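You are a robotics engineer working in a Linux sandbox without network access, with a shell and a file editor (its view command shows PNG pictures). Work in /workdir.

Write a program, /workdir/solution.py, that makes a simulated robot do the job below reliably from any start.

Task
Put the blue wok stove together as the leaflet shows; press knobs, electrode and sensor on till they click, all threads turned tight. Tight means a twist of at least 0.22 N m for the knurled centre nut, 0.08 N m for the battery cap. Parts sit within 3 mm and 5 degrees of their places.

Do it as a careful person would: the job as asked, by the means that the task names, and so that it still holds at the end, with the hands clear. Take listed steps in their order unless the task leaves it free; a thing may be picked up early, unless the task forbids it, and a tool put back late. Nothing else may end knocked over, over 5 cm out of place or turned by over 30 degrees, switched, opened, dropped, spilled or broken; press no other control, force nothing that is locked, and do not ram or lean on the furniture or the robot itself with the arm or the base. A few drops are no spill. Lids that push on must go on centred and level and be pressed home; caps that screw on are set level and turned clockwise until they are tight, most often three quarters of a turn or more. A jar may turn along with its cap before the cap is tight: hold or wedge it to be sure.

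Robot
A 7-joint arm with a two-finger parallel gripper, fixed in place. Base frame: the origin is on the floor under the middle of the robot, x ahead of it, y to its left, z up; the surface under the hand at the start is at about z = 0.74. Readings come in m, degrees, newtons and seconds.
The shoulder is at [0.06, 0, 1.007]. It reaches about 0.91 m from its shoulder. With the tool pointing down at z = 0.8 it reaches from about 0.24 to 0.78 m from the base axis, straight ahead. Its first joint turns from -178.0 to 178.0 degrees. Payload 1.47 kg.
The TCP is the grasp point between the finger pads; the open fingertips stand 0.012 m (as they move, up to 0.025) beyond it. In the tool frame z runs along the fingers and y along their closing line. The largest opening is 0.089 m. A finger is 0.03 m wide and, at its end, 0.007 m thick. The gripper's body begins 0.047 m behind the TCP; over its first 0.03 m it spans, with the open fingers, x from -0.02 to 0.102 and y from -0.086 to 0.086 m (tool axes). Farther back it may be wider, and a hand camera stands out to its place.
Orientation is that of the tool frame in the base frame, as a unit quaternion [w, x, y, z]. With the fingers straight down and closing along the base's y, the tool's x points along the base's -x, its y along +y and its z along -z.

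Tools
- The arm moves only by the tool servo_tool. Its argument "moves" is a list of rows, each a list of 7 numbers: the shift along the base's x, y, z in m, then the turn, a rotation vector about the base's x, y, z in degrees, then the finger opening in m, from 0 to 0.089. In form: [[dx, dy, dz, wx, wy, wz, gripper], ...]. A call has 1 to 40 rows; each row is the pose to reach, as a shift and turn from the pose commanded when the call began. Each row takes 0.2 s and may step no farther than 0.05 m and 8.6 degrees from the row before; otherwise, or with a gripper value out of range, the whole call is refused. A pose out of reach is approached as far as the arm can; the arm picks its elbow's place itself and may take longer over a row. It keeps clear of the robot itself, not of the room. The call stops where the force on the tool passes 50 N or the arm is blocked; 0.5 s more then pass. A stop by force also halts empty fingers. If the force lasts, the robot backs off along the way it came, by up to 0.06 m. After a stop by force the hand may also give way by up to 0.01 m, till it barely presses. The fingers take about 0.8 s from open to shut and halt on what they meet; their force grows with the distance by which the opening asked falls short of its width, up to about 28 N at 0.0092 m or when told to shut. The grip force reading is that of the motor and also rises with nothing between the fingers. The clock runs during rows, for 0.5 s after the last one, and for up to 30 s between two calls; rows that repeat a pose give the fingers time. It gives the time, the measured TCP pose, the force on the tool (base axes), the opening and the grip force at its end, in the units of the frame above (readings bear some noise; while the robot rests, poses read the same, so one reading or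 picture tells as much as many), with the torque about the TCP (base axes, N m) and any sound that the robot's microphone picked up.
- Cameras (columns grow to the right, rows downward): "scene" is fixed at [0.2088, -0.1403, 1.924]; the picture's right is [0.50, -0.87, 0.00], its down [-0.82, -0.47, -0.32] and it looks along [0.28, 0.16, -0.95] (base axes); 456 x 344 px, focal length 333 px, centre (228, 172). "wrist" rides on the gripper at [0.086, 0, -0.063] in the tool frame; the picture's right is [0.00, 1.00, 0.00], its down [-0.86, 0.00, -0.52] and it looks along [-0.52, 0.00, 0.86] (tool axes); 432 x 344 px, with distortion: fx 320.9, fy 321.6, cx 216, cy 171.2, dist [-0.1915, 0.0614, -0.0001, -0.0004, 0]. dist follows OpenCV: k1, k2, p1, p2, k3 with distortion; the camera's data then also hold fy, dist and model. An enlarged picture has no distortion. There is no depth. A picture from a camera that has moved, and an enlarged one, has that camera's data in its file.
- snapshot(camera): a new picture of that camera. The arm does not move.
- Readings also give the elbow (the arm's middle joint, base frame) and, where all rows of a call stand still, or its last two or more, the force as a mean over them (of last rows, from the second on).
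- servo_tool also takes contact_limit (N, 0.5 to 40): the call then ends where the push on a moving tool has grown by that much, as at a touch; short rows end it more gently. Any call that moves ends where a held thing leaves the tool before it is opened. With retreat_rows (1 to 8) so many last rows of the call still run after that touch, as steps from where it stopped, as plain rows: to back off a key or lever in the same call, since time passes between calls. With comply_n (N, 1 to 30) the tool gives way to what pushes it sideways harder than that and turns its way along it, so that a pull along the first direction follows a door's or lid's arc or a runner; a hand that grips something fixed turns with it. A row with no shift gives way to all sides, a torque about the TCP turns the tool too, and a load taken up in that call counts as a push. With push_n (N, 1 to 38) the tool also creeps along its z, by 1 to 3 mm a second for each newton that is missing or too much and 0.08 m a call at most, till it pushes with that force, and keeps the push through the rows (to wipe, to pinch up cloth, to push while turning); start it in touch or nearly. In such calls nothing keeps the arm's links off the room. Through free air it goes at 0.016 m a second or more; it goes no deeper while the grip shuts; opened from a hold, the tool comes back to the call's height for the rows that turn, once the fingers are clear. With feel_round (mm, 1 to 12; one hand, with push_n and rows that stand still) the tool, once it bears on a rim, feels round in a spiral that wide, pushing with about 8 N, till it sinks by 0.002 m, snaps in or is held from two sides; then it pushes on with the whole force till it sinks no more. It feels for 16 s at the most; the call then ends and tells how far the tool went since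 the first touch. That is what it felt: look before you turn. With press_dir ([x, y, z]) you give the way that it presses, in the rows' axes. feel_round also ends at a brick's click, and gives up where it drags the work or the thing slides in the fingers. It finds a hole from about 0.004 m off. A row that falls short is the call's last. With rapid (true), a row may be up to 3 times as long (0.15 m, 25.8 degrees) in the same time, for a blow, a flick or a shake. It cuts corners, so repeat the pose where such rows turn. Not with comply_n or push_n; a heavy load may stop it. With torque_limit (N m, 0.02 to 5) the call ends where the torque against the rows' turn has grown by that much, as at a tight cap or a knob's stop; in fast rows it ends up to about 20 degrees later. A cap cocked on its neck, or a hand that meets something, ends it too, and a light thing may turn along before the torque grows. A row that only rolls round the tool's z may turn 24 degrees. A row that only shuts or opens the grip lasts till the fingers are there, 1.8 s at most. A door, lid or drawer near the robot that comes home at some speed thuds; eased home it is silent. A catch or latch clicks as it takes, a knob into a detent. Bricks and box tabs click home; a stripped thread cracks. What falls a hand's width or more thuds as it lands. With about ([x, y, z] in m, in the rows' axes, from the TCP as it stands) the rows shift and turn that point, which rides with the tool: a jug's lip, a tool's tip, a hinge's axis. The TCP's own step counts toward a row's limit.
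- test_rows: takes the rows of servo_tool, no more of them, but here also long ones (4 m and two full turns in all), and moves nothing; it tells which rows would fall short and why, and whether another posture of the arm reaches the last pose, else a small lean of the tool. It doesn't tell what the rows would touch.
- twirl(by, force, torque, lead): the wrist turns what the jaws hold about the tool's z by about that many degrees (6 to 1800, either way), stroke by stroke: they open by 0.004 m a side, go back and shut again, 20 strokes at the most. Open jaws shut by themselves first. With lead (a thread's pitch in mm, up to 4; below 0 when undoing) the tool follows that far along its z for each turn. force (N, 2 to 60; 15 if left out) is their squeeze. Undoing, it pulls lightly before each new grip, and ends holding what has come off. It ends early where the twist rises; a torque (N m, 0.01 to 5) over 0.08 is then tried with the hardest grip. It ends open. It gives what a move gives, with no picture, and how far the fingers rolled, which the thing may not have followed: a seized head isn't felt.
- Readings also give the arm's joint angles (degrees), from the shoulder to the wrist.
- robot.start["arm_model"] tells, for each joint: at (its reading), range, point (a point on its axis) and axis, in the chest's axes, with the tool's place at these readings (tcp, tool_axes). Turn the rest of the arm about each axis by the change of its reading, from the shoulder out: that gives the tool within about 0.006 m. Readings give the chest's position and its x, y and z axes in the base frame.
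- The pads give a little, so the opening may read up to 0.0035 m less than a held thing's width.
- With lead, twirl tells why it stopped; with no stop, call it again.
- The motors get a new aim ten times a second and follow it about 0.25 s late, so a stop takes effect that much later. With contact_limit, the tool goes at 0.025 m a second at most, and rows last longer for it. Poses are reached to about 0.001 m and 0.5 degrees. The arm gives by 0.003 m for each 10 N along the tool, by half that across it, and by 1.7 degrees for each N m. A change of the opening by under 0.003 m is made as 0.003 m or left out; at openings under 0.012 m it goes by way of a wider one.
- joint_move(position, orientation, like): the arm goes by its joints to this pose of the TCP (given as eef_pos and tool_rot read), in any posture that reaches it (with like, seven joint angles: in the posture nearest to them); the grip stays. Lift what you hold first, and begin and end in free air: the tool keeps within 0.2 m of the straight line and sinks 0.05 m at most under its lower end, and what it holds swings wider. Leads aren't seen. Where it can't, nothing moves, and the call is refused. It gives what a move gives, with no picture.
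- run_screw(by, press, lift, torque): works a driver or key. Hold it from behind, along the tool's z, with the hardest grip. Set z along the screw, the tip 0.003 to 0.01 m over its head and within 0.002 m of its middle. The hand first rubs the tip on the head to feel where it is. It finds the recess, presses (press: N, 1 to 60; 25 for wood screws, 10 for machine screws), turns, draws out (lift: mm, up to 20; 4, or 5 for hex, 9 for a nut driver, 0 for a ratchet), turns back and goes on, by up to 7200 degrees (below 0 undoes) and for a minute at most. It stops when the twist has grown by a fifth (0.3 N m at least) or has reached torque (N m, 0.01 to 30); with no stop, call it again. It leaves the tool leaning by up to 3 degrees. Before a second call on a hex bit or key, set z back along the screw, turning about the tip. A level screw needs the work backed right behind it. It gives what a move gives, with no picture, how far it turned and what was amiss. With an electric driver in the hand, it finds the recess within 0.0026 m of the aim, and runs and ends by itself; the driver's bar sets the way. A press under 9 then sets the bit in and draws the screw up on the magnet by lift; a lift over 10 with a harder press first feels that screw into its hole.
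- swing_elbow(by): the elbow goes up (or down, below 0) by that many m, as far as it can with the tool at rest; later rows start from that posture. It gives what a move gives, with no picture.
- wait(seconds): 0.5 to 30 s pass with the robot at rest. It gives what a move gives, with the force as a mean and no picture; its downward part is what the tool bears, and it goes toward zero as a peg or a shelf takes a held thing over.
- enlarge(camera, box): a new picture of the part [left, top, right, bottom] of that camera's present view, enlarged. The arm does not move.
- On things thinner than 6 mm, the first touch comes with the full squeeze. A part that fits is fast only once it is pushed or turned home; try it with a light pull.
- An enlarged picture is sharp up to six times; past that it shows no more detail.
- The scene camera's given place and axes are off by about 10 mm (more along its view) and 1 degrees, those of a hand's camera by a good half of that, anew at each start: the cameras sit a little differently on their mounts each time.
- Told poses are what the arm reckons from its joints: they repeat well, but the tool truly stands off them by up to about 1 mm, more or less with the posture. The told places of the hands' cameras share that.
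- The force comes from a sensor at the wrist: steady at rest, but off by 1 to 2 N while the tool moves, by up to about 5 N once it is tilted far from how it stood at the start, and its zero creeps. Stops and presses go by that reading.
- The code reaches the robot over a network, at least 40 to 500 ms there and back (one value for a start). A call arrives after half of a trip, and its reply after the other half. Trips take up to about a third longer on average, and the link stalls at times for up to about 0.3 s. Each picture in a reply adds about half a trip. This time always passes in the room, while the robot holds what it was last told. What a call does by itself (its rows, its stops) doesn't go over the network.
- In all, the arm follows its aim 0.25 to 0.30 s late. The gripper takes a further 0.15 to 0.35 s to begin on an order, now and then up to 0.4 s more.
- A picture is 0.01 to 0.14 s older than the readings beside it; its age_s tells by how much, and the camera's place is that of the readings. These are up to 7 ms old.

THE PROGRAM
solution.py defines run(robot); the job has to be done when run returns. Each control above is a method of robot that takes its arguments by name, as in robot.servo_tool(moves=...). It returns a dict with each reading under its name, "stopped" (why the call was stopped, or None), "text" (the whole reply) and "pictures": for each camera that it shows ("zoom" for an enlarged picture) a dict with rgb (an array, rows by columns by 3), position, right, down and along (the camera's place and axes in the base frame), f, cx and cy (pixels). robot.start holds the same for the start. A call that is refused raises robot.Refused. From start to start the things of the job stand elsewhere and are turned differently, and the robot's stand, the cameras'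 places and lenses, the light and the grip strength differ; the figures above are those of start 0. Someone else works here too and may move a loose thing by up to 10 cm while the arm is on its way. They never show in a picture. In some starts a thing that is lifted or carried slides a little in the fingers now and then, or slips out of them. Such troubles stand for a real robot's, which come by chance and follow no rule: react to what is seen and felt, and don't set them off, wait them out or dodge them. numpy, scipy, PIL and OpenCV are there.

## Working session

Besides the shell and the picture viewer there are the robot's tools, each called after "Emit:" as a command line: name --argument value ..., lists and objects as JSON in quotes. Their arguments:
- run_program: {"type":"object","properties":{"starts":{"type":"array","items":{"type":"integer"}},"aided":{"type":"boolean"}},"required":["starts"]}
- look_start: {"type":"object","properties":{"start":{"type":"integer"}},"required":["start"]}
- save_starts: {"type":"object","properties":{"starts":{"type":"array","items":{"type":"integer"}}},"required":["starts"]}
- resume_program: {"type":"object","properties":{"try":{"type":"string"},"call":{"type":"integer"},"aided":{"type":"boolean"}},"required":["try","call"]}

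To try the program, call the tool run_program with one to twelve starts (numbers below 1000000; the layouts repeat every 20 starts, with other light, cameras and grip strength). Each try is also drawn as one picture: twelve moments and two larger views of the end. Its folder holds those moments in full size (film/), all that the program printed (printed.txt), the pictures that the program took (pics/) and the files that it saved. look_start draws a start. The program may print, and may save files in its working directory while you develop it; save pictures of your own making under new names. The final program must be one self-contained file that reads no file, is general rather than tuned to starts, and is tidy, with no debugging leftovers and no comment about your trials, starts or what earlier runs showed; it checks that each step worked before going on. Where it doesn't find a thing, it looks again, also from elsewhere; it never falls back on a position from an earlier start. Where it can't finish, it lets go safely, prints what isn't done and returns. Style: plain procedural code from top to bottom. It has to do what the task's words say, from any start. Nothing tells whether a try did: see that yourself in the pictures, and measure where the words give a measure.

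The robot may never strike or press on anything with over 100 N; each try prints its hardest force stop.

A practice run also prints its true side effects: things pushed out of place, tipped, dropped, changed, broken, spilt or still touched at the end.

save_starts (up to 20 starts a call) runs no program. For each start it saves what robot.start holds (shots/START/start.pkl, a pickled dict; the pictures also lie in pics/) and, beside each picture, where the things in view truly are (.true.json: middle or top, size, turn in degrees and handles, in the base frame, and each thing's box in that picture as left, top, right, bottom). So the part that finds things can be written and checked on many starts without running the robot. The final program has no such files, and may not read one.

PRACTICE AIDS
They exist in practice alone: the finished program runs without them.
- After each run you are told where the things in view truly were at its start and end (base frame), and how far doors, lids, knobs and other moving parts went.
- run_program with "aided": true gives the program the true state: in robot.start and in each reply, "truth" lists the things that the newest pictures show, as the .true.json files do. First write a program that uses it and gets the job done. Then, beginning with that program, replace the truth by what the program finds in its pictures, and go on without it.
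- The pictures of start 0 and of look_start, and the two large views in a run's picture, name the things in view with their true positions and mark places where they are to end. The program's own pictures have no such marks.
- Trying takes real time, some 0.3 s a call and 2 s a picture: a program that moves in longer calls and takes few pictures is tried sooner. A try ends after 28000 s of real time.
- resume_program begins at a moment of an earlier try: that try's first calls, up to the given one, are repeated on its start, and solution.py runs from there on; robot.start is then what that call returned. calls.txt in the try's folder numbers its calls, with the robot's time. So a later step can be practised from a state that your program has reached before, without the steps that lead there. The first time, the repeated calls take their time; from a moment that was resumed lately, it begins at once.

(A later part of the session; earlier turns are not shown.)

```bash
cd /workdir && cat src/p2_vision.py
```

```text
# ---------------------------------------------------------------------------------------------
# The hand, as a few boxes in the tool frame
# ---------------------------------------------------------------------------------------------

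CAMERA_MOUNT = pose((86.17, 0, -63.18),
                    axes=np.array([[0, -0.85582, -0.51728], [1, 0, 0], [0, -0.51728, 0.85582]]))


def fingertips(opening):
    """How far the fingertips stand beyond the TCP."""
    return float(np.sqrt(55 ** 2 - (opening / 2 - 8.95) ** 2) - 30.04)


def finger_boxes(opening):
    """The low and high corners of the boxes that hold the two fingers."""
    tip, gap = fingertips(opening), opening / 2
    one = np.array([[[-16, gap, tip - 41], [16, gap + 7, tip]],
                    [[-9, gap, tip - 41], [9, gap + 14, tip - 6]],
                    [[-15, gap, tip - 71], [15, gap + 16, tip - 41]],
                    [[-8, gap, tip - 85], [8, gap + 45, tip - 50]]])
    other = one.copy()
    other[:, :, 1] = -one[:, ::-1, 1]
    return np.vstack([one, other])


BODY_BOXES = np.array([[[-24, -56, -100], [24, 56, -47]],
                       [[-40, -56, -260], [40, 56, -100]],
                       [[-56, -19, -126], [0, 19, -82]],
                       [[0, -22, -130], [106, 22, -60]]], float)


# ---------------------------------------------------------------------------------------------
# Pictures: what is seen of a thing, how well that agrees with a picture, and the best pose
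# ---------------------------------------------------------------------------------------------

# Each paint's range of brightness, warmth and yellowness, measured from the table's wood.
PAINT_RANGES = np.array([
    [[-0.70, 0.40], [-0.15, 0.11], [-0.06, 0.05]],
    [[-1.50, 0.90], [-2.00, -0.40], [-0.10, 0.90]],
    [[-0.35, 0.90], [-0.22, 0.35], [0.07, 0.35]],
    [[0.08, 2.00], [-0.36, -0.12], [-0.05, 0.09]],
    [[-0.75, 0.50], [-0.36, -0.16], [-0.05, 0.06]],
    [[-3.00, 0.08], [-0.36, -0.11], [-0.06, 0.09]],
    [[-1.60, 0.60], [-0.10, 0.60], [-0.90, -0.12]],
    [[-1.60, 0.50], [0.13, 1.00], [-0.16, 0.16]],
    [[-1.60, -0.20], [-0.40, 0.15], [0.16, 0.90]],
    [[-0.80, 0.70], [-0.18, 0.22], [0.05, 0.26]]], np.float32)
PAINT_SOFTNESS = np.array([0.25, 0.06, 0.04], np.float32)


def tints(rgb):
    """Brightness, warmth and yellowness of colours."""
    red, green, blue = np.moveaxis(np.log(np.asarray(rgb, np.float32) + 8), -1, 0)
    return np.stack([(red + green + blue) / 3, (red - blue) / 2, green - (red + blue) / 2], -1)


def wood_tint(pictures):
    """The usual tint of the table top in some pictures of it."""
    values = np.vstack([tints(cv2.blur(p["rgb"], (5, 5))[::4, ::4]).reshape(-1, 3) for p in pictures])
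    brown = (values[:, 1] > 0.14) & (values[:, 1] < 0.45) & (np.abs(values[:, 2]) < 0.08)
    return np.median(values[brown & (values[:, 0] > 4.2)], 0)


def paint_odds(rgb, wood):
    """For every pixel and paint, from 0 to 255: how well the one suits the other."""
    values = tints(rgb) - wood
    odds = np.empty((len(PAINT_RANGES), *rgb.shape[:2]), np.uint8)
    for paint, (low, high) in enumerate(np.swapaxes(PAINT_RANGES, 1, 2)):
        depth = np.clip(np.minimum(values - low, high - values) / PAINT_SOFTNESS + 0.5, 0, 1)
        odds[paint] = 255 * depth[..., 0] * depth[..., 1] * depth[..., 2]
    glare = rgb[..., :2].min(-1) > 235
    odds[BRASS, glare] = np.maximum(odds[BRASS, glare], 180)
    return odds


def told_camera(picture):
    u, _, v = np.linalg.svd(np.array([picture["right"], picture["down"], picture["along"]]).T)
    return pose(np.array(picture["position"]) * 1000, axes=u @ v)


def new_shot(picture, calibration, wood):
    """A picture made ready for measuring."""
    told = told_camera(picture)
    rgb = picture["rgb"].astype(np.float32)
    soft = cv2.GaussianBlur(rgb, (0, 0), 0.9)
    dx, dy = (cv2.Sobel(soft, cv2.CV_32F, *order) / 8 for order in ((1, 0), (0, 1)))
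    xx, yy, xy = (cv2.GaussianBlur((a * b).sum(2), (0, 0), 1.0)
                  for a, b in ((dx, dx), (dy, dy), (dx, dy)))
    noise = float(np.sqrt(np.percentile(xx + yy, 30)))
    grain = np.dstack([xx - yy, 2 * xy]) / (xx + yy + (2.5 + 2 * noise) ** 2)[..., None]
    return SimpleNamespace(told=told, camera=told @ calibration, f=picture["f"], soft=soft,
                           centre=np.array([picture["cx"], picture["cy"]]) - 0.5, grain=grain,
                           size=np.array(rgb.shape[1::-1]), noise=noise,
                           paints=paint_odds(soft, wood), hand=told @ inverse(CAMERA_MOUNT),
                           opening=picture.get("opening"))


def project(shot, points):
    seen = apply(inverse(shot.camera), points)
    return seen[..., :2] / np.maximum(seen[..., 2:], 1) * shot.f + shot.centre


def in_picture(shot, pixels, margin=3):
    return ((pixels > margin) & (pixels < shot.size - 1 - margin)).all(-1)


def sample(image, pixels):
    """The values of an image at an array (rows, columns, 2) of places."""
    places = np.clip(pixels, -10, 2000).astype(np.float32)
    return np.concatenate([cv2.remap(image, places[i:i + 30000], None, cv2.INTER_LINEAR,
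                                     borderMode=cv2.BORDER_REPLICATE)
                           for i in range(0, len(places), 30000)])


def behind_fingers(shot, points):
    to_tool = inverse(shot.hand)
    eye, ends = apply(to_tool, shot.camera[:3, 3]), apply(to_tool, points)
    boxes = finger_boxes(shot.opening) + [[-1.5, -1, -1.5], [1.5, 1, 1.5]]
    rays = np.where(np.abs(ends - eye) < 1e-6, 1e-6, ends - eye)
    cuts = (boxes - eye) / rays[:, None, None]
    enter, leave = cuts.min(2).max(-1), cuts.max(2).min(-1)
    return ((enter < leave) & (enter < 1) & (leave > 0)).any(1)


def visible(shot, points, things):
    """Which of the points the picture shows, with the fingers and the things in the way."""
    shown = in_picture(shot, project(shot, points)) & ~behind_fingers(shot, points)
    for form, frame in things:
        to_thing = inverse(frame)
        starts = apply(to_thing, points)
        rays = apply(to_thing, shot.camera[:3, 3]) - starts
        ranges = length(rays)
        rays /= ranges[:, None]
        for body in form.solids:
            nearest = ((body.middle - starts) * rays).sum(1)
            miss = length(starts + rays * np.clip(nearest, 0, ranges)[:, None] - body.middle)
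            near = np.flatnonzero(shown & (miss < body.radius))
            if len(near):
                along = np.maximum(nearest[near] - body.radius, 1.2)[:, None] + np.arange(
                    0, 2 * body.radius, 1.5 if body.radius < 110 else 4)
                hit = inside(body, starts[near, None] + rays[near, None] * along[..., None])
                shown[near] = ~(hit & (along < ranges[near, None])).any(1)
    return shown


def outlines(form, eye):
    """Points and tangents where the turned walls of a thing curve away from an eye."""
    found = [np.zeros((0, 6))]
    for body in form.solids:
        radius, height, out, up = body.walls.T
        offset = eye - body.frame[:3, 3]
        cosine = (radius - up / out * (offset[2] - height)) / max(length(offset[:2]), 1e-6)
        for side in (-1, 1):
            angle = np.arctan2(offset[1], offset[0]) + side * np.arccos(np.clip(cosine, -1, 1))
            c, s = np.cos(angle), np.sin(angle)
            points = np.c_[radius * c, radius * s, height] + body.frame[:3, 3]
            found.append(np.c_[points, -up * c, -up * s, out][np.abs(cosine) < 0.9])
    return np.vstack(found)


def seen_edges(shot, form, frame, others):
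    """The edge points of a thing that a picture shows, and their normals in the picture."""
    edges = np.vstack([form.edges, outlines(form, apply(inverse(frame), shot.camera[:3, 3]))])
    points = apply(frame, edges[:, :3])
    tangents = project(shot, points + 0.1 * edges[:, 3:] @ frame[:3, :3].T) - project(shot, points)
    shown = visible(shot, points, [(form, frame), *others]) & (length(tangents) > 1e-3)
    tangents = tangents[shown] / length(tangents[shown])[:, None]
    return points[shown], tangents[:, ::-1] * [1, -1]


def seen_skin(shot, form, frame, others, most=150):
    """Some painted points of a thing that a picture shows, and their paints."""
    points, normals = apply(frame, form.skin[:, :3]), form.skin[:, 3:6] @ frame[:3, :3].T
    rays = shot.camera[:3, 3] - points
    facing = np.flatnonzero((form.skin[:, 6] != MIRROR) & in_picture(shot, project(shot, points))
                            & ((rays * normals).sum(1) > 0.25 * length(rays)))
    facing = facing[some(len(facing), most)]
    facing = facing[visible(shot, points[facing], [(form, frame), *others])]
    return points[facing], form.skin[facing, 6].astype(int)


def some(count, most):
    """At most so many indices, spread evenly but not regularly over a range."""
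    return np.sort(np.argsort(np.arange(count) * 0.6180339887 % 1)[:most])


def edge_peaks(shot, pixels, normals, reach):
    """Offsets and strengths of the picture's edges along the normals through some pixels."""
    offsets = np.arange(-reach - 1, reach + 1.01, 0.5)
    lines = pixels[:, None] + normals[:, None] * offsets[:, None]
    aside = (normals[:, ::-1] * [1.2, -1.2])[:, None]
    profile = sum(sample(shot.soft, lines + k * aside) for k in (-1, 0, 1)) / 3
    slope = length(profile[:, 2:] - profile[:, :-2])
    before, here, after = slope[:, :-2], slope[:, 1:-1], slope[:, 2:]
    bend = np.minimum(before - 2 * here + after, -1e-6)
    strength = here ** 2 / (here ** 2 + (3 + 3 * shot.noise) ** 2)
    return (offsets[2:-2] + np.clip(0.25 * (before - after) / bend, -0.5, 0.5),
            np.where((here >= before) & (here > after), strength ** 2, 0))


def pixel_rates(shot, points, normals, frame):
    """How fast points cross their edges in a picture as they move by each step of a frame."""
    seen = apply(inverse(shot.camera), points)
    push = np.c_[normals, -(normals * seen[:, :2]).sum(1) / seen[:, 2]] * shot.f / seen[:, 2:]
    push = push @ shot.camera[:3, :3].T @ frame[:3, :3]
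    return np.c_[push, np.radians(np.cross(apply(inverse(frame), points), push))]


def fit(form, frame, shots, freedom, others=(), pivot=None, reaches=(5, 3, 2), camera_freedom=0):
    """Move a thing until its edges lie on those of the pictures.

    `freedom` tells how far it may be expected to shift along and turn about the axes of `pivot`.
    With `camera_freedom` the camera is moved on its mount as well.
    """
    pivot = frame if pivot is None else pivot
    scale = np.r_[freedom, np.zeros(6) + camera_freedom]
    total = np.zeros(12)
    for reach in reaches:
        rates, offsets, strengths = [], [], []
        for shot in shots:
            points, normals = seen_edges(shot, form, frame, others)
            if len(points):
                where, strength = edge_peaks(shot, project(shot, points), normals, reach)
                rates.append(np.c_[pixel_rates(shot, points, normals, pivot),
                                   -pixel_rates(shot, points, normals, shot.camera)] * scale)
                offsets.append(where)
                strengths.append(strength)
        if not rates:
            break
        rates, offsets, strengths = np.vstack(rates), np.vstack(offsets), np.vstack(strengths)
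        change = np.zeros(12)
        for blur in np.repeat(np.geomspace(reach * 0.6, max(0.7, reach * 0.3), 4), 3):
            weights = strengths * np.exp(-0.5 * ((offsets - (rates @ change)[:, None]) / blur) ** 2)
            targets = (weights * offsets).sum(1) / (weights.sum(1) + 1e-9)
            trust = weights.sum(1) / (weights.sum(1) + 0.25) / 4
            change = np.linalg.solve((rates.T * trust) @ rates + np.eye(12),
                                     rates.T @ (trust * targets) - total)
        total += change
        moved = pivot @ step((change * scale)[:6])
        frame, pivot = moved @ inverse(pivot) @ frame, moved
        for shot in shots if np.any(camera_freedom) else ():
            shot.camera = shot.camera @ step((change * scale)[6:])
    return frame


def agreement(form, frame, shots, others=(), shifts=np.zeros((1, 3))):
    """How well the pictures show a thing's edges and paint, from 0 to 1, for each shift of it."""
    edge_sum, paint_sum = np.zeros((2, len(shifts)))
    edge_count = paint_count = 0
    for shot in shots:
        points, normals = seen_edges(shot, form, frame, others)
        if len(points):
            chosen = some(len(points), 160)
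            pixels = project(shot, points[chosen] + shifts[:, None])
            nx, ny = normals[chosen].T
            along = (sample(shot.grain, pixels) * np.c_[nx * nx - ny * ny, 2 * nx * ny]).sum(-1)
            edge_sum += (along * in_picture(shot, pixels)).mean(1) * len(points)
            edge_count += len(points)
        points, paints = seen_skin(shot, form, frame, others)
        if len(points):
            u, v = np.moveaxis(np.clip(np.round(project(shot, points + shifts[:, None])),
                                       0, shot.size - 1).astype(int), -1, 0)
            paint_sum += shot.paints[paints, v, u].sum(1) / 255
            paint_count += len(points)
    edges = np.maximum(edge_sum / (edge_count + 4), 0)
    return edges * (0.25 + 0.75 * (paint_sum + 1) / (paint_count + 2))


def best_pose(form, frames, shots, others, shifts):
    """Of some poses, each tried with all the shifts, the one that agrees best."""
    scores = np.array([agreement(form, frame, shots, others, shifts) for frame in frames])
    which, shift = np.unravel_index(scores.argmax(), scores.shape)
    return pose(shifts[shift]) @ frames[which]


def showing(shots, form, frame):
    """Those of the pictures that have some of a thing in them."""
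    points = apply(frame, form.hull[some(len(form.hull), 40)])
    return [shot for shot in shots if in_picture(shot, project(shot, points)).any()]


def settle(form, frame, shots, others, half, spacing, yaws=(0,)):
    """The best pose of a resting thing within `half` of a guess, and its agreement."""
    shots = showing(shots, form, frame)
    place = apply(frame, form.middle)
    turned_frames = [pose(place, yaw) @ pose(-place) @ frame for yaw in yaws]
    shifts = grid(spread(half, spacing), spread(half, spacing), [0])
    frame = best_pose(form, turned_frames, shots, others, shifts)
    frame = fit(form, frame, shots, (4, 4, 0, 0, 0, 3 * (len(yaws) > 1)), others,
                pose(apply(frame, form.middle)))
    return frame, float(agreement(form, frame, shots, others)[0])


# ---------------------------------------------------------------------------------------------
# Searching the table
# ---------------------------------------------------------------------------------------------

MAP_CORNER = np.array([-600.0, -1000.0])
MAP_SPAN = np.array([1700.0, 2000.0])


def clear_of_fingers(shot):
    mask = np.ones(shot.size[::-1], np.uint8)
    for box in finger_boxes(shot.opening):
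        pixels = project(shot, apply(shot.hand, grid(*box.T)))
        cv2.fillConvexPoly(mask, cv2.convexHull(np.clip(pixels, -9999, 9999).astype(np.int32)), 0)
    return mask


def paint_map(shots, paint, height, cell):
    """A map of where some picture shows a paint, if that paint lies at the given height."""
    size = tuple(int(n) for n in MAP_SPAN / cell)
    found = np.zeros(size[::-1], np.uint8)
    for shot in shots:
        corners = shot.camera[:2, 3] + grid((0, 50), (0, 50))
        pixels = project(shot, np.c_[corners, np.full(4, height)])
        warp = cv2.getPerspectiveTransform(np.float32(pixels), np.float32((corners - MAP_CORNER) / cell))
        seen = cv2.warpPerspective(shot.paints[paint] * clear_of_fingers(shot), warp, size)
        found = np.maximum(found, seen)
    return found.astype(np.float32) / 255


def stamp(cells, size):
    """A kernel that sums a map over some offsets from its middle."""
    kernel = np.zeros((2 * size + 1, 2 * size + 1), np.float32)
    u, v = np.round(cells[:, :2]).astype(int).T + size
    np.add.at(kernel, (v, u), 1)
    return kernel


def best_matches(terms, cell, yaws, count, centre, within):
    """Level poses near a centre at which the sum of some maps' means over some points peaks."""
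    size = int(max(length(points[:, :2]).max() for _, points in terms) / cell) + 2
    scores = np.array([
        sum(cv2.filter2D(found, -1, stamp(points[:, :2] @ turn([0, 0, -yaw])[:2, :2] / cell, size))
            / len(points) for found, points in terms) for yaw in yaws])
    best = cv2.GaussianBlur(scores.max(0), (0, 0), 1)
    places = np.dstack(np.indices(best.shape)[::-1]) * cell + MAP_CORNER
    best[length(places - centre[:2]) > within] = 0
    poses = []
    while len(poses) < count and best.max() > 0.3:
        v, u = np.unravel_index(best.argmax(), best.shape)
        poses.append(pose((*places[v, u], 0), yaws[scores[:, v, u].argmax()]))
        cv2.circle(best, (int(u), int(v)), min(size - 3, 16), 0, -1)
    return poses


def likely_poses(form, rest, yaws, shots, count, centre, within):
    """Poses near a centre at which the paints suggest a thing that rests like `rest`."""
    cell = 2.0 if len(yaws) == 1 or form.radius < 65 else 4.0
    rest = pose((*-apply(rest, form.middle)[:2], 0)) @ rest
    tops = form.skin[(form.skin[:, 3:6] @ rest[2, :3] > 0.5) & (form.skin[:, 6] != MIRROR)]
    points = apply(rest, tops[:, :3])
    layers = np.c_[tops[:, 6], np.round(points[:, 2] / 12)]
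    terms, own_paint = [], 0
    for layer in np.unique(layers, axis=0):
        among = (layers == layer).all(1)
        found = paint_map(shots, int(layer[0]), points[among, 2].mean(), cell) * among.mean()
        terms.append((found, points[among]))
        own_paint = own_paint + found

    hull = apply(rest, form.hull)
    size = int((length(hull[:, :2]).max() + 14) / cell)
    gaps = cv2.distanceTransform(np.uint8(stamp(hull / cell, size) == 0), cv2.DIST_L2, 5) * cell
    border = (np.argwhere((gaps > 7) & (gaps < 12))[:, ::-1] - size) * cell
    terms.append((0.4 * (paint_map(shots, WOOD, TABLE, cell) - own_paint), border))
    return [place @ rest for place in best_matches(terms, cell, yaws, count, centre, within)]


def likely_leaflet_poses(shots, yaws, centre, within):
    """The leaflet's foot is a stretch where the wood ends at something pale."""
    wood = paint_map(shots, WOOD, TABLE, 4)
    pale = np.maximum(paint_map(shots, BRIGHT, TABLE, 4), paint_map(shots, GREY, TABLE, 4))
    terms = [(0.5 * wood, grid((-4, -8, -12, -16), spread(208, 4))),
             (0.5 * (pale - wood), grid((4, 8, 12, 16), spread(208, 4))),
             (0.3 * (wood - pale), grid((4, 8, 12), (-232, -224, 224, 232)))]
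    return [raised(place, TABLE) for place in best_matches(terms, 4, yaws, 4, centre, within)]
```

```bash
cd /workdir && cat src/p3_motion.py src/p4_survey.py
```

```text
# ---------------------------------------------------------------------------------------------
# Moving the arm and taking pictures
# ---------------------------------------------------------------------------------------------

SHOULDER = np.array([60.0, 0.0, 1007.0])
DOWN = np.diag([-1.0, 1.0, -1.0])
WIDE_OPEN = 88.0

# What the program knows: the robot's last readings, its camera, and where the things are.
state = SimpleNamespace()


def note(reply):
    """Keep the readings of a reply."""
    w, x, y, z = reply["tool_rot"]
    state.told_place = np.array(reply["eef_pos"]) * 1000
    state.hand = pose(state.told_place - state.offset,
                      axes=Rotation.from_quat([x, y, z, w]).as_matrix())
    state.opening = reply["width"] * 1000
    state.force = np.array(reply["ft_force"])
    state.reply = reply  #DBG
    if len(reply['text'].split('\n')) and any(k in reply['text'] for k in ('sound', 'heard', 'click', 'thud', 'crack')): trace('   HEARD', [l for l in reply['text'].split('\n') if any(k in l for k in ('sound', 'heard', 'click', 'thud', 'crack'))])  #DBG
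    if reply.get('stopped'): trace('   stopped:', reply['stopped'], state.force)  #DBG
    return reply


def bearing(place):
    """The direction in which the shoulder sees a place."""
    return heading(place[:2] - SHOULDER[:2])


def hand_yaw(hand):
    return heading(hand[:3, 1]) - 90


def hand_axes(yaw, lean):
    """The fingers point down, then lean backwards about their closing line, and turn by yaw."""
    return turn([0, 0, yaw]) @ turn([0, lean, 0]) @ DOWN


def wrist_roll(hand):
    """The hand's yaw from the arm's plane; the last joint cannot take it through zero."""
    return (hand_yaw(hand) - bearing(apply(hand, [0, 0, -247]))) % 360


def spare_reach(hand):
    """How much farther the arm could stretch with the hand held like this."""
    along = hand[:3, 2]
    flange = apply(hand, [0, 0, -247]) - SHOULDER
    out = towards(heading(flange))
    out = out - along * (out @ along)
    return 648.8 - float(length(flange - 76 * out / length(out)))


def reachable(hand):
    nearest = length(apply(hand, [[0, 0, 0], [0, 0, -247], [100, 0, -90]])[:, :2]).min()
    return spare_reach(hand) > 10 and 10 < wrist_roll(hand) < 350 and nearest > 215


def follow(path, **options):
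    """Lead the tool through poses that lie one row apart, until something stops it."""
    while True:
        rows = []
        while len(rows) < min(len(path), 40):
            change = turn_between(state.hand, path[len(rows)])
            if length(change) > 165:
                break
            rows.append([*((path[len(rows)] - state.hand)[:3, 3] / 1000), *change, state.asked / 1000])
        reply = note(state.robot.servo_tool(moves=np.array(rows).tolist(), **options))
        reached, path = path[len(rows) - 1], path[len(rows):]
        if reply["stopped"] or not path or not arrived(reached, 4):
            return reply


def arrived(target, within):
    return (length((state.hand - target)[:3, 3]) < within
            and length(turn_between(state.hand, target)) < within / 3)


def line(start, end, stride):
    """Poses at most a stride apart on the straight way from one pose to another."""
    shift, change = (end - start)[:3, 3], turn_between(start, end)
    count = int(max(1, np.ceil(length(shift) / stride), np.ceil(length(change) / 7)))
    return [pose(start[:3, 3] + shift * t, axes=turn(change * t) @ start[:3, :3])
            for t in np.arange(1, count + 1) / count]


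def move(target, stride=30.0, **options):
    return follow(line(state.hand, target, stride), **options)


def move_exactly(target):
    """Go straight to a pose, and make up for what the arm then still lacks."""
    for _ in range(3):
        reply = follow(line(state.hand, target, 20) + [target])
        if reply["stopped"] or arrived(target, 0.45):
            break
    return arrived(target, 2)


def set_opening(opening):
    state.asked = float(np.clip(opening, 0, WIDE_OPEN))
    return follow([state.hand])


def swing(target):
    """Go by the joints to a pose high in the air, with the elbow over the arm's plane."""
    x, y, z, w = Rotation.from_matrix(target[:3, :3]).as_quat()
    like = [bearing(apply(target, [0, 0, -247])), 10, 0, 90, 0, 70, 180 - wrist_roll(target)]
    try:
        note(state.robot.joint_move(position=((target[:3, 3] + state.offset) / 1000).tolist(),
                                    orientation=[float(w), float(x), float(y), float(z)],
                                    like=[float(angle) for angle in like]))
    except state.robot.Refused:
        return False
    return arrived(target, 6)


def arc(start, end):
    """Poses on a way round the robot that keeps within reach and within the wrist's range."""
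    polar = []
    for hand in (start, end):
        place, yaw = hand[:3, 3], hand_yaw(hand)
        roll = wrist_roll(hand) + wrap(yaw - bearing(place) - wrist_roll(hand))
        lean = turn_between(pose(axes=DOWN), pose(yaw=-yaw) @ hand)
        polar.append(np.array([bearing(place), length(place[:2] - SHOULDER[:2]), place[2], roll, *lean]))
    fine = []
    for t in np.linspace(0, 1, 240):
        angle, radius, height, roll, *lean = polar[0] + (polar[1] - polar[0]) * t
        hand = pose(SHOULDER * [1, 1, 0] + radius * towards(angle) + [0, 0, height], angle + roll,
                    turn(lean) @ DOWN)
        fine.append(pose(-towards(angle) * 1.2 * max(0, 4 - spare_reach(hand))) @ hand)
    effort = np.cumsum([0] + [max(length((b - a)[:3, 3]) / 42, length(turn_between(a, b)) / 7.2)
                              for a, b in zip(fine, fine[1:])])
    marks = np.r_[0.4, np.arange(1.1, effort[-1] - 1, 0.95), effort[-1] - 0.9, effort[-1] - 0.3]
    return [fine[np.searchsorted(effort, mark)] for mark in marks if effort[-1] > 2] + line(
        fine[-2] if effort[-1] > 2 else start, end, 40)


def clearance(hand, opening, cloud):
    """The least distance between the hand and the table or a cloud of points."""
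    boxes = np.vstack([finger_boxes(opening), BODY_BOXES])
    local = apply(inverse(hand), cloud)
    local = local[(np.abs(local[:, :2]) < 135).all(1) & (local[:, 2] < 55)]
    outside = np.maximum(boxes[:, 0] - local[:, None], local[:, None] - boxes[:, 1])
    gaps = length(np.maximum(outside, 0)) + np.minimum(outside.max(-1), 0)
    lowest = (boxes * hand[2, :3]).min(1).sum(1).min() + hand[2, 3]
    return float(min(gaps.min(initial=25), 8 * (lowest - TABLE)))


def cloud_without(name=None):
    """Points on all the known things but one."""
    return np.vstack([np.zeros((0, 3))] + [apply(thing.frame, thing.form.hull)
                                           for key, thing in state.things.items() if key != name])


def travel(target, carried=None):
    """Go up, across and down to a pose, high enough for the hand and what it carries."""
    cloud = cloud_without(carried)
    load = np.zeros((1, 3))
    if carried:
        load = apply(state.in_hand, state.things[carried].form.hull)
        load = load[some(len(load), 150)]
    for height in max(state.hand[2, 3], target[2, 3]) + np.arange(0, 300, 15):
        start, end = (raised(hand, height - hand[2, 3]) for hand in (state.hand, target))
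        way = arc(start, end)
        if all(passes(hand, load, cloud) for hand in way[1:-1]):
            break
    trace('   travel at', round(height - TABLE), len(way))  #DBG
    up = line(state.hand, start, 35) if height > state.hand[2, 3] + 1 else []
    down = line(end, target, 30) if height > target[2, 3] + 1 else []
    reply = follow(up + way + down + [target])
    if not arrived(target, 2): trace('   NOT ARRIVED', vec(inverse(target) @ state.hand), reply['joint angles'], reply['text'])  #DBG
    return not reply["stopped"] and arrived(target, 4)


def passes(hand, load, cloud):
    """Whether the hand and its load keep well over everything near them."""
    points = apply(hand, load)
    low, high = points.min(0) - 30, points.max(0) + 30
    under = ((cloud[:, :2] > low[:2]) & (cloud[:, :2] < high[:2])).all(1)
    return (cloud[under, 2].max(initial=TABLE) < points[:, 2].min() - 15
            and clearance(hand, max(state.opening, state.asked), cloud) > 20)


def take_picture(box):
    """An enlarged picture from the wrist; its camera's place also tells the hand's pose finely."""
    picture = state.robot.enlarge(camera="wrist", box=[float(edge) for edge in box])
    state.truth = picture.get('truth')  #DBG
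    picture = picture["pictures"]["zoom"]
    state.hand = told_camera(picture) @ inverse(CAMERA_MOUNT)
    state.offset = state.told_place - state.hand[:3, 3]
    picture["opening"] = state.opening
    record(picture)  #DBG
    return picture


def ready(picture):
    return new_shot(picture, state.calibration, state.wood)


def quarter_pictures():
    width, height = state.picture_size
    return [take_picture([x * width, y * height, (x + 0.53) * width, (y + 0.53) * height])
            for x in (0.001, 0.469) for y in (0.001, 0.469)]


def look(points=None, margin=0.0):
    """A picture of the whole view, or enlarged to hold some points with a margin round them."""
    half = state.picture_size / 2 - 1
    centre = state.picture_size / 2
    if points is not None:
        seen = apply(inverse(state.hand @ CAMERA_MOUNT @ state.calibration), points)
        depth = np.maximum(seen[:, 2:], 30)
        rays = seen[:, :2] / depth
        pixels = centre + state.focal * rays / (1 + 0.17 * (rays ** 2).sum(1, keepdims=True))
        pad = margin * state.focal / depth.min() + 4
        low, high = np.maximum(pixels.min(0) - pad, 0), np.minimum(pixels.max(0) + pad, 2 * centre)
        half = half * np.clip(((high - low) / 2 / half).max(), 0.25, 1)
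        centre = np.clip((low + high) / 2, half + 0.5, 2 * centre - half - 0.5)
    return ready(take_picture([*(centre - half), *(centre + half)]))


def viewpoint(place, distance, yaw, lean):
    """The hand's pose from which its camera looks at a place from a distance."""
    camera = pose(axes=hand_axes(yaw, lean)) @ CAMERA_MOUNT
    return pose(place - camera[:3, 2] * distance - camera[:3, 3], axes=hand_axes(yaw, lean))


# ---------------------------------------------------------------------------------------------
# Finding the things, and how the camera sits on the hand
# ---------------------------------------------------------------------------------------------

FOUND = 0.35
ALL_ROUND = np.arange(0, 360, 8)
ON_TABLE = pose((0, 0, TABLE))
LOOSE_KINDS = ["shield", "pan", "burner", "large ring", "small ring", "knob", "nut", "collar",
               "battery", "burner cap", "battery cap"]
COPIES = {"knob": 3, "support": 4}


def names_of(kind):
    return [f"{kind} {n + 1}" for n in range(COPIES[kind])] if kind in COPIES else [kind]


def kind_of(name):
    return name.rstrip(" 0123456789")


def remember(name, frame):
    state.things[name] = SimpleNamespace(form=SHAPES[kind_of(name)], frame=frame)


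def neighbours(name, frame):
    """The other known things that may hide some of a thing at a pose."""
    radius = SHAPES[kind_of(name)].radius
    return [(thing.form, thing.frame) for key, thing in state.things.items()
            if key not in (name, "leaflet")
            and length((thing.frame - frame)[:2, 3]) < thing.form.radius + radius + 110]


def from_above(place, distance=580):
    """Four pictures of the table round a place, or none if the arm cannot get there."""
    angle = bearing(place)
    if not swing(viewpoint([*place[:2], TABLE], distance, angle + 180, 31.2)):
        return []
    return quarter_pictures()


def table_bearing():
    """The direction of the blue things in the scene camera's picture."""
    picture = state.robot.snapshot(camera="scene")["pictures"]["scene"]
    shot = new_shot(picture, np.eye(4), wood_tint([picture]))
    places = grid(spread(900, 8), spread(900, 8), [TABLE])
    places = places[np.abs(length(places[:, :2] - SHOULDER[:2]) - 525) < 275]
    places = places[in_picture(shot, project(shot, places))]
    blue = places[sample(shot.paints[BLUE], project(shot, places)[:, None])[:, 0] > 128]
    return float(np.median([bearing(place) for place in blue])) if len(blue) else 0.0


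def survey(middle, turns=(-54, -18, 18, 54), radius=520):
    """Sets of pictures from a row of places over the table."""
    views = [from_above(SHOULDER + radius * towards(middle + angle)) for angle in turns]
    return [view for view in views if view]


def stove_in(shots, guess):
    """The stove's pose as one view shows it, free to lean and rise, and its agreement."""
    form = SHAPES["stove"]
    frame, _ = settle(form, guess, shots, (), 24, 3, (-6, -3, 0, 3, 6))
    frame = fit(form, frame, shots, (10, 10, 15, 1, 1, 2), reaches=(12, 8, 4))
    return frame, float(agreement(form, frame, shots)[0])


def find_stove(views):
    """The stove's rough pose in a survey, or None."""
    form = SHAPES["stove"]
    shots = [shot for view in views for shot in view]
    for guess in likely_poses(form, ON_TABLE, ALL_ROUND, shots, 3, SHOULDER, 850):
        view = min(views, key=lambda view: length((view[0].camera - guess)[:2, 3]))
        frame, score = stove_in(view, guess)
        trace('stove', vec(frame), score)  #DBG
        if score > 0.45:
            return pose((*frame[:2, 3], TABLE), heading(frame[:3, 0]))
    return None


def calibrate(views, guess):
    """Find how the camera sits on the hand from views of the stove; gives the stove's pose."""
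    form = SHAPES["stove"]
    corners = grid((-150, 100), (-100, 100), [55])
    seen = []
    for view in views:
        if visible_share(view, form, guess) > 0.7:
            frame, score = stove_in(view, guess)
            trace('  view', vec(frame), score)  #DBG
            if score > 0.45:
                seen.append((view, apply(inverse(view[0].camera) @ frame, corners)))
    if len(seen) < 3:
        return None

    def misfits(change):
        stove = apply(guess @ step([*change[:2], 0, 0, 0, change[2]]), corners)
        gaps = [apply(view[0].told @ step(change[3:]), points) - stove for view, points in seen]
        return np.r_[np.ravel(gaps), change[3:] / [4, 4, 8, 0.7, 0.7, 0.7]]

    change = least_squares(misfits, np.zeros(9), loss="soft_l1").x
    shots = [shot for view, _ in seen for shot in view]
    for shot in shots:
        shot.camera = shot.told @ step(change[3:])
    frame = fit(form, guess @ step([*change[:2], 0, 0, 0, change[2]]), shots, (5, 5, 0, 0, 0, 2),
                reaches=(6, 4, 3, 2), camera_freedom=(5, 5, 9, 1, 1, 1))
    state.calibration = inverse(shots[0].told) @ shots[0].camera
    for view in views:
        for shot in view:
            shot.camera = shot.told @ state.calibration
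    trace('calibrated', change[3:], vec(state.calibration), vec(frame), agreement(form, frame, shots))  #DBG
    return frame if agreement(form, frame, shots)[0] > 0.5 else None


def visible_share(shots, form, frame):
    points = apply(frame, form.hull[some(len(form.hull), 200)])
    return np.any([visible(shot, points, ()) for shot in shots], 0).mean()


def views_round(stove):
    """Sets of close pictures of the stove from four sides."""
    middle = apply(stove, [-35, 0, 50])
    views = []
    for roll in (45, 135, 225, 315):
        if swing(viewpoint(middle, 310, bearing(middle) + roll, 0)):
            views.append([ready(picture) for picture in quarter_pictures()])
    return views


def unoccupied(name, frame):
    """Whether no other known thing stands where a thing is thought to be."""
    form = SHAPES[kind_of(name)]
    cloud = cloud_without(name)
    cloud = apply(inverse(frame), cloud[cloud[:, 2] < TABLE + 60])
    low, high = form.hull.min(0) * 0.65, form.hull.max(0) * 0.65
    return not ((cloud[:, :2] > low[:2]) & (cloud[:, :2] < high[:2])).all(1).any()


def find_on_table(name, shots, centre=SHOULDER, within=950):
    """Search pictures for a thing that stands on the table, and remember where it is."""
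    kind = kind_of(name)
    form = SHAPES[kind]
    yaws = {"rack": ALL_ROUND, "holder": ALL_ROUND[ALL_ROUND < 180]}.get(kind, [0])
    half, spacing = (8, 2) if form.radius < 50 else (12, 3) if len(yaws) > 1 else (24, 3)
    best, best_score = None, FOUND
    for guess in likely_poses(form, ON_TABLE, yaws, shots, 8 if form.radius < 50 else 3, centre, within):
        if best_score < 0.65 and unoccupied(name, guess):
            frame, score = settle(form, guess, shots, neighbours(name, guess), half, spacing,
                                  (0,) if len(yaws) == 1 else (-6, -3, 0, 3, 6))
            if score > best_score and unoccupied(name, frame):
                best, best_score = frame, score
    if best is not None:
        remember(name, best)
    trace('  found', name, None if best is None else vec(best)[[0, 1, 5]], round(best_score, 2))  #DBG
    return best is not None


def find_supports(shots, names):
    """Find which way round the rack stands, and the supports that are in it."""
    rack, form = state.things["rack"], SHAPES["support"]
    ways = []
    for frame in (rack.frame, rack.frame @ pose((-44, 0, 0), 180)):
        found = []
        for place in RACK_PLACES:
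            others = [(rack.form, frame)] + [(form, frame @ p) for p in RACK_PLACES if p is not place]
            found.append(settle(form, frame @ place, shots, others, 4, 1.3, (-1.5, 1.5)))
        ways.append((frame, sorted(found, key=lambda item: -item[1])[:len(names)]))
    rack.frame, found = max(ways, key=lambda way: sum(score for _, score in way[1]))
    found.sort(key=lambda item: length(item[0][:2, 3] - SHOULDER[:2]))
    for name, (frame, score) in zip(names, found):
        trace('  found', name, vec(frame)[[0, 1, 5]], round(score, 2))  #DBG
        if score > 0.25:
            remember(name, frame)


def find_probe(name, shots):
    """Find the hole of the holder in which the electrode or the sensor stands."""
    holder = state.things["holder"]
    frame, score = max((settle(SHAPES[name], holder.frame @ place, shots, [(holder.form, holder.frame)], 3, 1)
                        for place in HOLDER_PLACES), key=lambda item: item[1])
    trace('  found', name, vec(frame)[[0, 1, 5]], round(score, 2))  #DBG
    if score > 0.3:
        remember(name, frame)


def find_leaflet(shots):
    stove = state.things["stove"].frame[:3, 3]
    form, behind = SHAPES["leaflet"], stove + 270 * towards(bearing(stove))
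    for guess in likely_leaflet_poses(shots, bearing(stove) + spread(48, 3), behind, 260):
        frame = fit(form, guess, shots, (20, 20, 0, 0, 0, 5), reaches=(20, 12, 6, 3))
        if agreement(form, frame, shots)[0] > 0.5:
            remember("leaflet", frame)
            trace('  found leaflet', vec(frame)[[0, 1, 5]])  #DBG
            return


def find_things(shots, wanted):
    """Search pictures for those of the wanted things whose places are not known."""
    def missing(kind):
        return [name for name in names_of(kind) if name in wanted and name not in state.things]

    if missing("leaflet"):
        find_leaflet(shots)
    for kind in ["rack", "holder"] + LOOSE_KINDS:
        for name in missing(kind):
            find_on_table(name, shots)
        if kind == "rack" and "rack" in state.things and missing("support"):
            find_supports(shots, missing("support"))
        if kind == "holder" and "holder" in state.things:
            for name in missing("electrode") + missing("sensor"):
                find_probe(name, shots)


def look_over_table(wanted):
    """Find the stove, calibrate the camera on it, and find all the other things."""
    move(raised(state.hand, max(0, TABLE + 380 - state.hand[2, 3])))
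    middle = table_bearing()
    views = []
    for turns, radius in (((-54, -18, 18, 54), 520), ((-72, -36, 0, 36, 72), 450),
                          ((-45, -10, 25, 60), 570)):
        pictures = survey(middle, turns, radius)
        if not views:
            state.wood = wood_tint(sum(pictures, []))
        views += [[ready(picture) for picture in view] for view in pictures]
        if "stove" not in state.things:
            stove = find_stove(views)
            if stove is not None:
                stove = calibrate(views + views_round(stove), stove)
            if stove is None:
                continue
            remember("stove", stove)
        find_things(sum(views, []), wanted)
        if all(name in state.things for name in wanted):
            break
```

```bash
cd /workdir && cat src/p5_job.py src/dbg.py dev/build.py dev/kept.py dev/off.py
```

```text
# ---------------------------------------------------------------------------------------------
# Picking and placing
# ---------------------------------------------------------------------------------------------

def part(seat, entry, tips, width, wall=0.0, shifts=(0,), play=6.0, ending="set"):
    """How a kind of part is handled.

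    seat, entry: the height of its foot when it is home, and when it first meets the stove.
    tips, width: how far over its foot the fingertips grip it, and how wide it is there.
    wall: how far from its axis that is, for a part that is held by its wall.
    shifts: where across the pads it may be held.  play: how much wider the fingers open.
    """
    return SimpleNamespace(seat=seat, entry=entry, tips=tips, width=width, wall=wall, shifts=shifts,
                           play=play, ending=ending)


PARTS = {
    "pan": part(45.5, 104, 5, 5.6, wall=63),
    "collar": part(48.5, 104, 3, 30),
    "burner": part(66.5, 104, 17, 35.5),
    "nut": part(94.5, 104, 3, 33.6, ending="screw"),
    "large ring": part(77.5, 116, 8, 16.8, wall=52.6),
    "small ring": part(81.5, 116, 8, 56, play=4),
    "burner cap": part(108.5, 116, 2.5, 42),
    "electrode": part(52.5, 64, 22, 13, shifts=(0, -6, 6), ending="click"),
    "sensor": part(52.5, 64, 22, 13, shifts=(0, -6, 6), ending="click"),
    "shield": part(40, 108, 34, 5.5, wall=94.85),
    "support": part(40, 66, 72, 6),
    "battery": part(40, 72, 35, 14.4),
    "battery cap": part(58, 90, 16, 29.6, ending="screw"),
    "knob": part(47, 60, 4, 33.4, ending="click"),
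}
THREADS = {"nut": (2.0, 0.32), "battery cap": (2.0, 0.13)}
LEANS = (0, 7, -7, 14, -14, 20, -20, 26, -26, 32, -32)


def steps():
    """The parts in the leaflet's order, each with its place on the stove."""
    order = [(name, pose()) for name in ("pan", "collar", "burner", "nut", "large ring",
                                         "small ring", "burner cap")]
    order += [(name, pose((*place, 0))) for name, place in SOCKETS.items()]
    order += [("shield", pose()), *zip(names_of("support"), SLOTS)]
    order += [(name, pose((*TUBE, 0))) for name in ("battery", "battery cap")]
    order += [(name, pose((*place, 0))) for name, place in zip(names_of("knob"), VALVES)]
    return [(name, raised(place, PARTS[kind_of(name)].seat)) for name, place in order]


def grip_on(spec, lean, side, shift):
    """The hand's pose in the frame of a part that it holds."""
    tips = spec.tips + 16 * abs(np.sin(np.radians(lean)))
    return (pose((shift, side * spec.wall, tips), axes=hand_axes(0, lean))
            @ pose((0, 0, -fingertips(spec.width))))


def awkwardness(hand, opening, rise, cloud):
    """A cost for coming down to a pose from a height over it; infinite if that cannot be done."""
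    if not (reachable(hand) and reachable(raised(hand, rise))):
        return np.inf
    gap = min(clearance(raised(hand, height), opening, cloud) for height in (0, 30))
    roll = abs(wrist_roll(hand) - 180)
    return 20 / min(gap, 16) + roll / 120 + max(0, roll - 140) / 5 if gap > 0.7 else np.inf


def pick_opening(spec):
    return spec.width + spec.play + 8


def plan(name, seat, square=False):
    """The best hand poses for taking a part and for putting it at a seat, or None."""
    thing, spec = state.things[name], PARTS[kind_of(name)]
    cloud = cloud_without(name)
    near_thing, near_seat = (cloud[length(cloud[:, :2] - frame[:2, 3]) < 270]
                             for frame in (thing.frame, seat))
    flat = kind_of(name) == "support"
    spins = [pose(yaw=yaw) for yaw in range(0, 360, 180 if flat else 10)]
    best, best_cost = None, np.inf
    for lean, side, shift in grid((0,) if square else LEANS, (1, -1) if spec.wall else (0,), spec.shifts):
        cost = abs(lean) / 4 + abs(shift) / 6
        if cost + 2.5 > best_cost:
            continue
        grip = grip_on(spec, lean, side, shift)
        picks, puts = ([frame @ spin @ grip for spin in spins] for frame in (thing.frame, seat))
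        pick_costs = np.array([awkwardness(hand, pick_opening(spec), 70, near_thing) for hand in picks])
        if np.isinf(pick_costs).all():
            continue
        put_costs = np.array([awkwardness(hand, spec.width + spec.play, spec.entry - spec.seat + 25, near_seat)
                              for hand in puts])
        costs = cost + pick_costs[:, None] + put_costs
        if flat:
            costs[~np.eye(2, dtype=bool)] = np.inf
        if costs.min() < best_cost:
            i, j = np.unravel_index(costs.argmin(), costs.shape)
            best, best_cost = (picks[i], puts[j]), costs.min()
            info = (lean, side, shift, round(wrist_roll(picks[i])), round(wrist_roll(puts[j])), round(clearance(picks[i], pick_opening(spec), near_thing), 1), round(clearance(puts[j], spec.width + spec.play, near_seat), 1))  #DBG
    trace('  plan', name, best and [float(x) for x in info], round(best_cost, 1))  #DBG
    return best


def look_at(name, frame=None, margin=10.0):
    thing = state.things[name]
    return look(apply(thing.frame if frame is None else frame, thing.form.hull), margin)


def held_pose(name, shot, guess):
    """The pose of a part between the fingers that a picture shows best, near a guess."""
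    form = state.things[name].form
    pads = state.hand @ pose((0, 0, 15))
    others = neighbours(name, guess)
    frame = fit(form, guess, [shot], (3, 1, 3, 1, 3, 1), others, pads, reaches=(8, 5, 3, 2))
    return frame, float(agreement(form, frame, [shot], others)[0])


def pick_up(name, hand):
    thing, spec = state.things[name], PARTS[kind_of(name)]
    grip = inverse(thing.frame) @ hand
    rise = thing.form.height - spec.tips + 25
    state.asked = pick_opening(spec)
    if not travel(raised(hand, rise)):
        return False
    shot = look_at(name)
    flat = kind_of(name) == "support"
    frame, score = settle(thing.form, thing.frame, [shot], neighbours(name, thing.frame), 5, 0.7,
                          (-1, 1) if flat else (0,))
    trace('  hover', vec(inverse(thing.frame) @ frame)[[0, 1, 5]], round(score, 2), truth_gap(name, frame))  #DBG
    keep(shot, name + ' hover', [(thing.form, frame)])  #DBG
    if score < 0.25:
        return False
    thing.frame = frame
    hand = frame @ grip
    move_exactly(raised(hand, rise - 20))
    reply = move(hand, 4, contact_limit=7)
    trace('  down', vec(inverse(hand) @ state.hand), state.force)  #DBG
    if reply["stopped"]:
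        move(raised(state.hand, rise))
        return False
    set_opening(0)
    trace('  shut', round(state.opening, 1), state.reply['grasp_force'], state.force, vec(inverse(hand) @ state.hand))  #DBG
    shot = look_at(name)
    others = neighbours(name, frame)
    thing.frame = fit(thing.form, frame, [shot], (1, 1, 0, 0, 0, flat), others)
    state.in_hand = inverse(state.hand) @ thing.frame
    seen, score = held_pose(name, shot, thing.frame)
    state.seen_in_hand = inverse(state.hand) @ seen
    state.gripped_width = state.opening
    trace('  held', vec(state.in_hand @ grip), 'free', vec(state.seen_in_hand @ inverse(state.in_hand)), round(score, 2))  #DBG
    keep(shot, name + ' held', [(thing.form, thing.frame)])  #DBG
    move(raised(state.hand, 35), 7)
    trace('  lifted', round(state.opening, 1), state.force, state.reply['wrist_torque'])  #DBG
    return True


def put_in(name, place, hand):
    thing, spec = state.things[name], PARTS[kind_of(name)]
    stove = state.things["stove"]
    above = spec.entry - spec.seat
    if not travel(raised(hand, above + 14), name):
        return False
    thing.frame = state.hand @ state.in_hand
    shot = look()
    frame, score = settle(stove.form, stove.frame, [shot], neighbours("stove", stove.frame), 3, 0.75, (-0.2, 0.2))
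    trace('  stove', vec(inverse(stove.frame) @ frame)[[0, 1, 5]], round(score, 2), 'width', round(state.opening, 1))  #DBG
    keep(shot, name + ' stove', [(stove.form, frame), (thing.form, thing.frame)])  #DBG
    stove.frame = frame
    shot = look_at(name)
    seen, score = held_pose(name, shot, state.hand @ state.seen_in_hand)
    slide = inverse(state.hand) @ seen @ inverse(state.seen_in_hand)
    trace('  slide', vec(pose((0, 0, -15)) @ slide @ pose((0, 0, 15))), round(score, 2), truth_gap(name, state.hand @ state.in_hand))  #DBG
    keep(shot, name + ' carried', [(thing.form, seen)])  #DBG
    state.in_hand = slide @ state.in_hand
    seat = stove.frame @ place
    if kind_of(name) != "support":
        seat = seat @ pose(yaw=heading((state.hand @ state.in_hand)[:3, 0]) - heading(seat[:3, 0]))
    hand = seat @ inverse(state.in_hand)
    move_exactly(raised(hand, above + 3))
    reply = move(raised(hand, -10), 2, contact_limit=8)
    trace('  lowered', vec(inverse(seat) @ state.hand @ state.in_hand), state.force)  #DBG
    if spec.ending == "click":
        reply = move(raised(state.hand, -20), 1.5, contact_limit=25)
        trace('  pressed', vec(inverse(seat) @ state.hand @ state.in_hand), state.force, reply['text'])  #DBG
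    if spec.ending == "screw":
        lead, torque = THREADS[name]
        for _ in range(2):
            before = state.hand
            reply = note(state.robot.twirl(by=1440, force=20, torque=torque, lead=lead))
            trace('  twirled', vec(inverse(before) @ state.hand), reply['text'])  #DBG
            if reply["stopped"]:
                break
    set_opening(spec.width + spec.play)
    move(raised(state.hand, thing.form.height - spec.tips + 25), 10)
    thing.frame = seat
    shot = look_at(name)
    others = neighbours(name, seat)
    frame = best_pose(thing.form, [seat], [shot], others, grid([0], [0], spread(14, 0.5)))
    frame = fit(thing.form, frame, [shot], (1, 1, 2, 1, 1, 0), others)
    trace('  ended', vec(inverse(seat) @ frame), agreement(thing.form, frame, [shot], others), truth_gap(name, seat))  #DBG
    keep(shot, name + ' ended', [(thing.form, frame)])  #DBG
    return True


def run(robot):
    state.robot, state.things, state.offset = robot, {}, np.zeros(3)
    state.calibration, state.asked = np.eye(4), WIDE_OPEN
    wrist = robot.start["pictures"]["wrist"]
    state.picture_size, state.focal = np.array(wrist["rgb"].shape[1::-1], float), wrist["f"]
    note(robot.start)
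    order = steps()
    look_over_table([name for name, _ in order] + ["rack", "holder", "leaflet"])
    for name, place in order:
        trace('==', name, state.reply['clock'])  #DBG
        hands = plan(name, state.things["stove"].frame @ place, PARTS[kind_of(name)].ending == "screw")
        if not (hands and pick_up(name, hands[0]) and put_in(name, place, hands[1])):
            print("failed", name)
            break


# ---- debugging (not part of the final program)
import pickle, time
np.set_printoptions(precision=2, suppress=True, linewidth=200)
_LOG = dict(pictures=[], kept=[], lines=[])
_TRUE = {'wok stove body': 'stove', 'drip pan': 'pan', 'air collar': 'collar', 'burner body': 'burner', 'large flame ring': 'large ring', 'small flame ring': 'small ring', 'burner cap': 'burner cap', 'wind shield': 'shield', 'igniter battery': 'battery', 'pan support': 'support', 'knurled centre nut': 'nut', 'spark electrode': 'electrode', 'flame sensor': 'sensor', 'battery cap': 'battery cap', 'valve knob': 'knob'}
def vec(T): return np.r_[T[:3, 3], Rotation.from_matrix(T[:3, :3]).as_rotvec(degrees=True)]
def trace(*a):
    with open('trace.txt', 'a') as f: print(*a, file=f)
def record(picture):
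    _LOG['pictures'].append(dict(picture, truth=state.truth, cal=state.calibration, wood=getattr(state, 'wood', None), things={k: t.frame for k, t in state.things.items()}))
def keep(shot, label, things):
    _LOG['kept'].append((len(_LOG['pictures']) - 1, label, [([k for k, v in SHAPES.items() if v is f][0], T) for f, T in things]))
def truth_gap(name, frame):
    mid = apply(frame, SHAPES[kind_of(name)].middle)
    c = [t for t in state.truth or [] if _TRUE.get(t['name']) == kind_of(name)]
    if not c: return ''
    t = min(c, key=lambda t: length(np.array(t['centre']) * 1000 - mid))
    return 'TRUE %s tilt %s z %s' % (np.array(t['centre']) * 1000 - mid, t['tilt'], [round(z * 1000 - TABLE) for z in t['foot_top_z']])
_run = run
def run(robot):
    import traceback
    try: _run(robot)
    except Exception:
        trace(traceback.format_exc()); print('CRASH', traceback.format_exc()[-600:])
    finally:
        trace('END', state.reply['clock'], 'cpu', round(time.process_time()))
        pickle.dump(_LOG, open('log.pkl', 'wb'))
import sys,glob,re
src=''.join(open(p).read() for p in sorted(glob.glob('/workdir/src/p[0-9]*.py')))
if len(sys.argv)>1 and sys.argv[1]=='final':
    src=''.join(l for l in src.splitlines(True) if '#DBG' not in l)
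else:
    src+=open('/workdir/src/dbg.py').read()
    for extra in sys.argv[1:]: src+=open(extra).read()
src=re.sub(r'\n{4,}','\n\n\n',src)
compile(src,'solution.py','exec')
open('/workdir/solution.py','w').write(src); print(len(src.splitlines()),'lines')
# usage: kept.py rundir out cols scale pattern|idx...
exec(open('/workdir/dev/off.py').read())
import re
L=pickle.load(open(glob.glob('/workdir/runs/'+sys.argv[1]+'*/log.pkl')[0],'rb')); sc=float(sys.argv[4]); ims=[]
def shot_of(i):
    p=L['pictures'][i]; z=new_shot(p,p['cal'],p['wood'] if p['wood'] is not None else np.array([4.7,.26,0])); z.rgb=p['rgb']; return z
for a in sys.argv[5:]:
    if re.fullmatch(r'\d+(-\d+)?',a):
        r=list(map(int,a.split('-'))); items=[(i,'',[]) for i in range(r[0],min(r[-1]+1,len(L['pictures'])))]
    else: items=[k for k in L['kept'] if re.search(a,k[1])]
    for i,label,things in items:
        z=shot_of(i); im=draw(z,[(SHAPES[k],T) for k,T in things],sc)
        cv2.putText(im,f'{i} {label}',(3,15),0,0.5,(0,255,255),1); ims.append(im)
mont(ims,int(sys.argv[3]),sys.argv[2])
"""offline harness"""
import pickle,glob,sys,time,os
def load_src(*parts):
    src=''.join(open('/workdir/src/'+p).read() for p in parts)
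    exec(compile(src,'src','exec'),globals())
load_src(*[os.path.basename(p) for p in sorted(glob.glob('/workdir/src/p[0-3]*.py'))])
np.set_printoptions(precision=2,suppress=True,linewidth=170)
if 'paint_odds' not in globals():
    def paint_odds(soft): return None
NAMES={'wok stove body':'stove','drip pan':'pan','air collar':'collar','burner body':'burner','large flame ring':'large ring','small flame ring':'small ring','burner cap':'burner cap','wind shield':'shield','igniter battery':'battery','pan support':'support','knurled centre nut':'nut','spark electrode':'electrode','flame sensor':'sensor','battery cap':'battery cap','valve knob':'knob'}
def true_pose(t):
    k=NAMES[t['name']]; c=np.array(t['centre'])*1000; z=t['foot_top_z'][0]*1000
    if k=='stove': return pose((*(c+26*towards(t['yaw']+90))[:2],z),t['yaw']+90)
    if k=='support': return pose((*(c+16.6*towards(t['yaw']))[:2],z),t['yaw'])
    return pose((*c[:2],z),0)
def survey_log(s):
    L=pickle.load(open(glob.glob('/workdir/runs/01[01]_start%d/log.pkl'%s)[0],'rb'))
    T={}
    for l in L:
        for t in l['truth'] or []: T[(t['name'],tuple(t['centre']))]=t
    return L,[(NAMES[t['name']],true_pose(t)) for t in T.values() if t['name'] in NAMES]
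def log_shot(l,cal=np.eye(4),wood=np.array([4.77,.26,0.])):
    l['pic']['opening']=l['width']*1000; s=new_shot(l['pic'],cal,wood); s.rgb=l['pic']['rgb']; return s
def draw(shot,things,sc=1,others=(),im=None,col=(255,0,255)):
    if im is None: im=cv2.resize(shot.rgb[:,:,::-1],None,fx=sc,fy=sc,interpolation=cv2.INTER_CUBIC)
    for form,fr in things:
        P,_=seen_edges(shot,form,fr,others)
        for u,v in (project(shot,P)+.5)*sc-.5: cv2.circle(im,(int(round(u*16)),int(round(v*16))),10,col,-1,cv2.LINE_AA,4)
    return im
def mont(ims,cols,out):
    h=max(i.shape[0] for i in ims);w=max(i.shape[1] for i in ims)
    ims=[np.pad(i,((0,h-i.shape[0]),(0,w-i.shape[1]),(0,0))) for i in ims]
    while len(ims)%cols: ims.append(ims[0]*0)
    cv2.imwrite(out,np.vstack([np.hstack(ims[i:i+cols]) for i in range(0,len(ims),cols)]))
def vec(T): return np.r_[T[:3,3],Rotation.from_matrix(T[:3,:3]).as_rotvec(degrees=True)]
```

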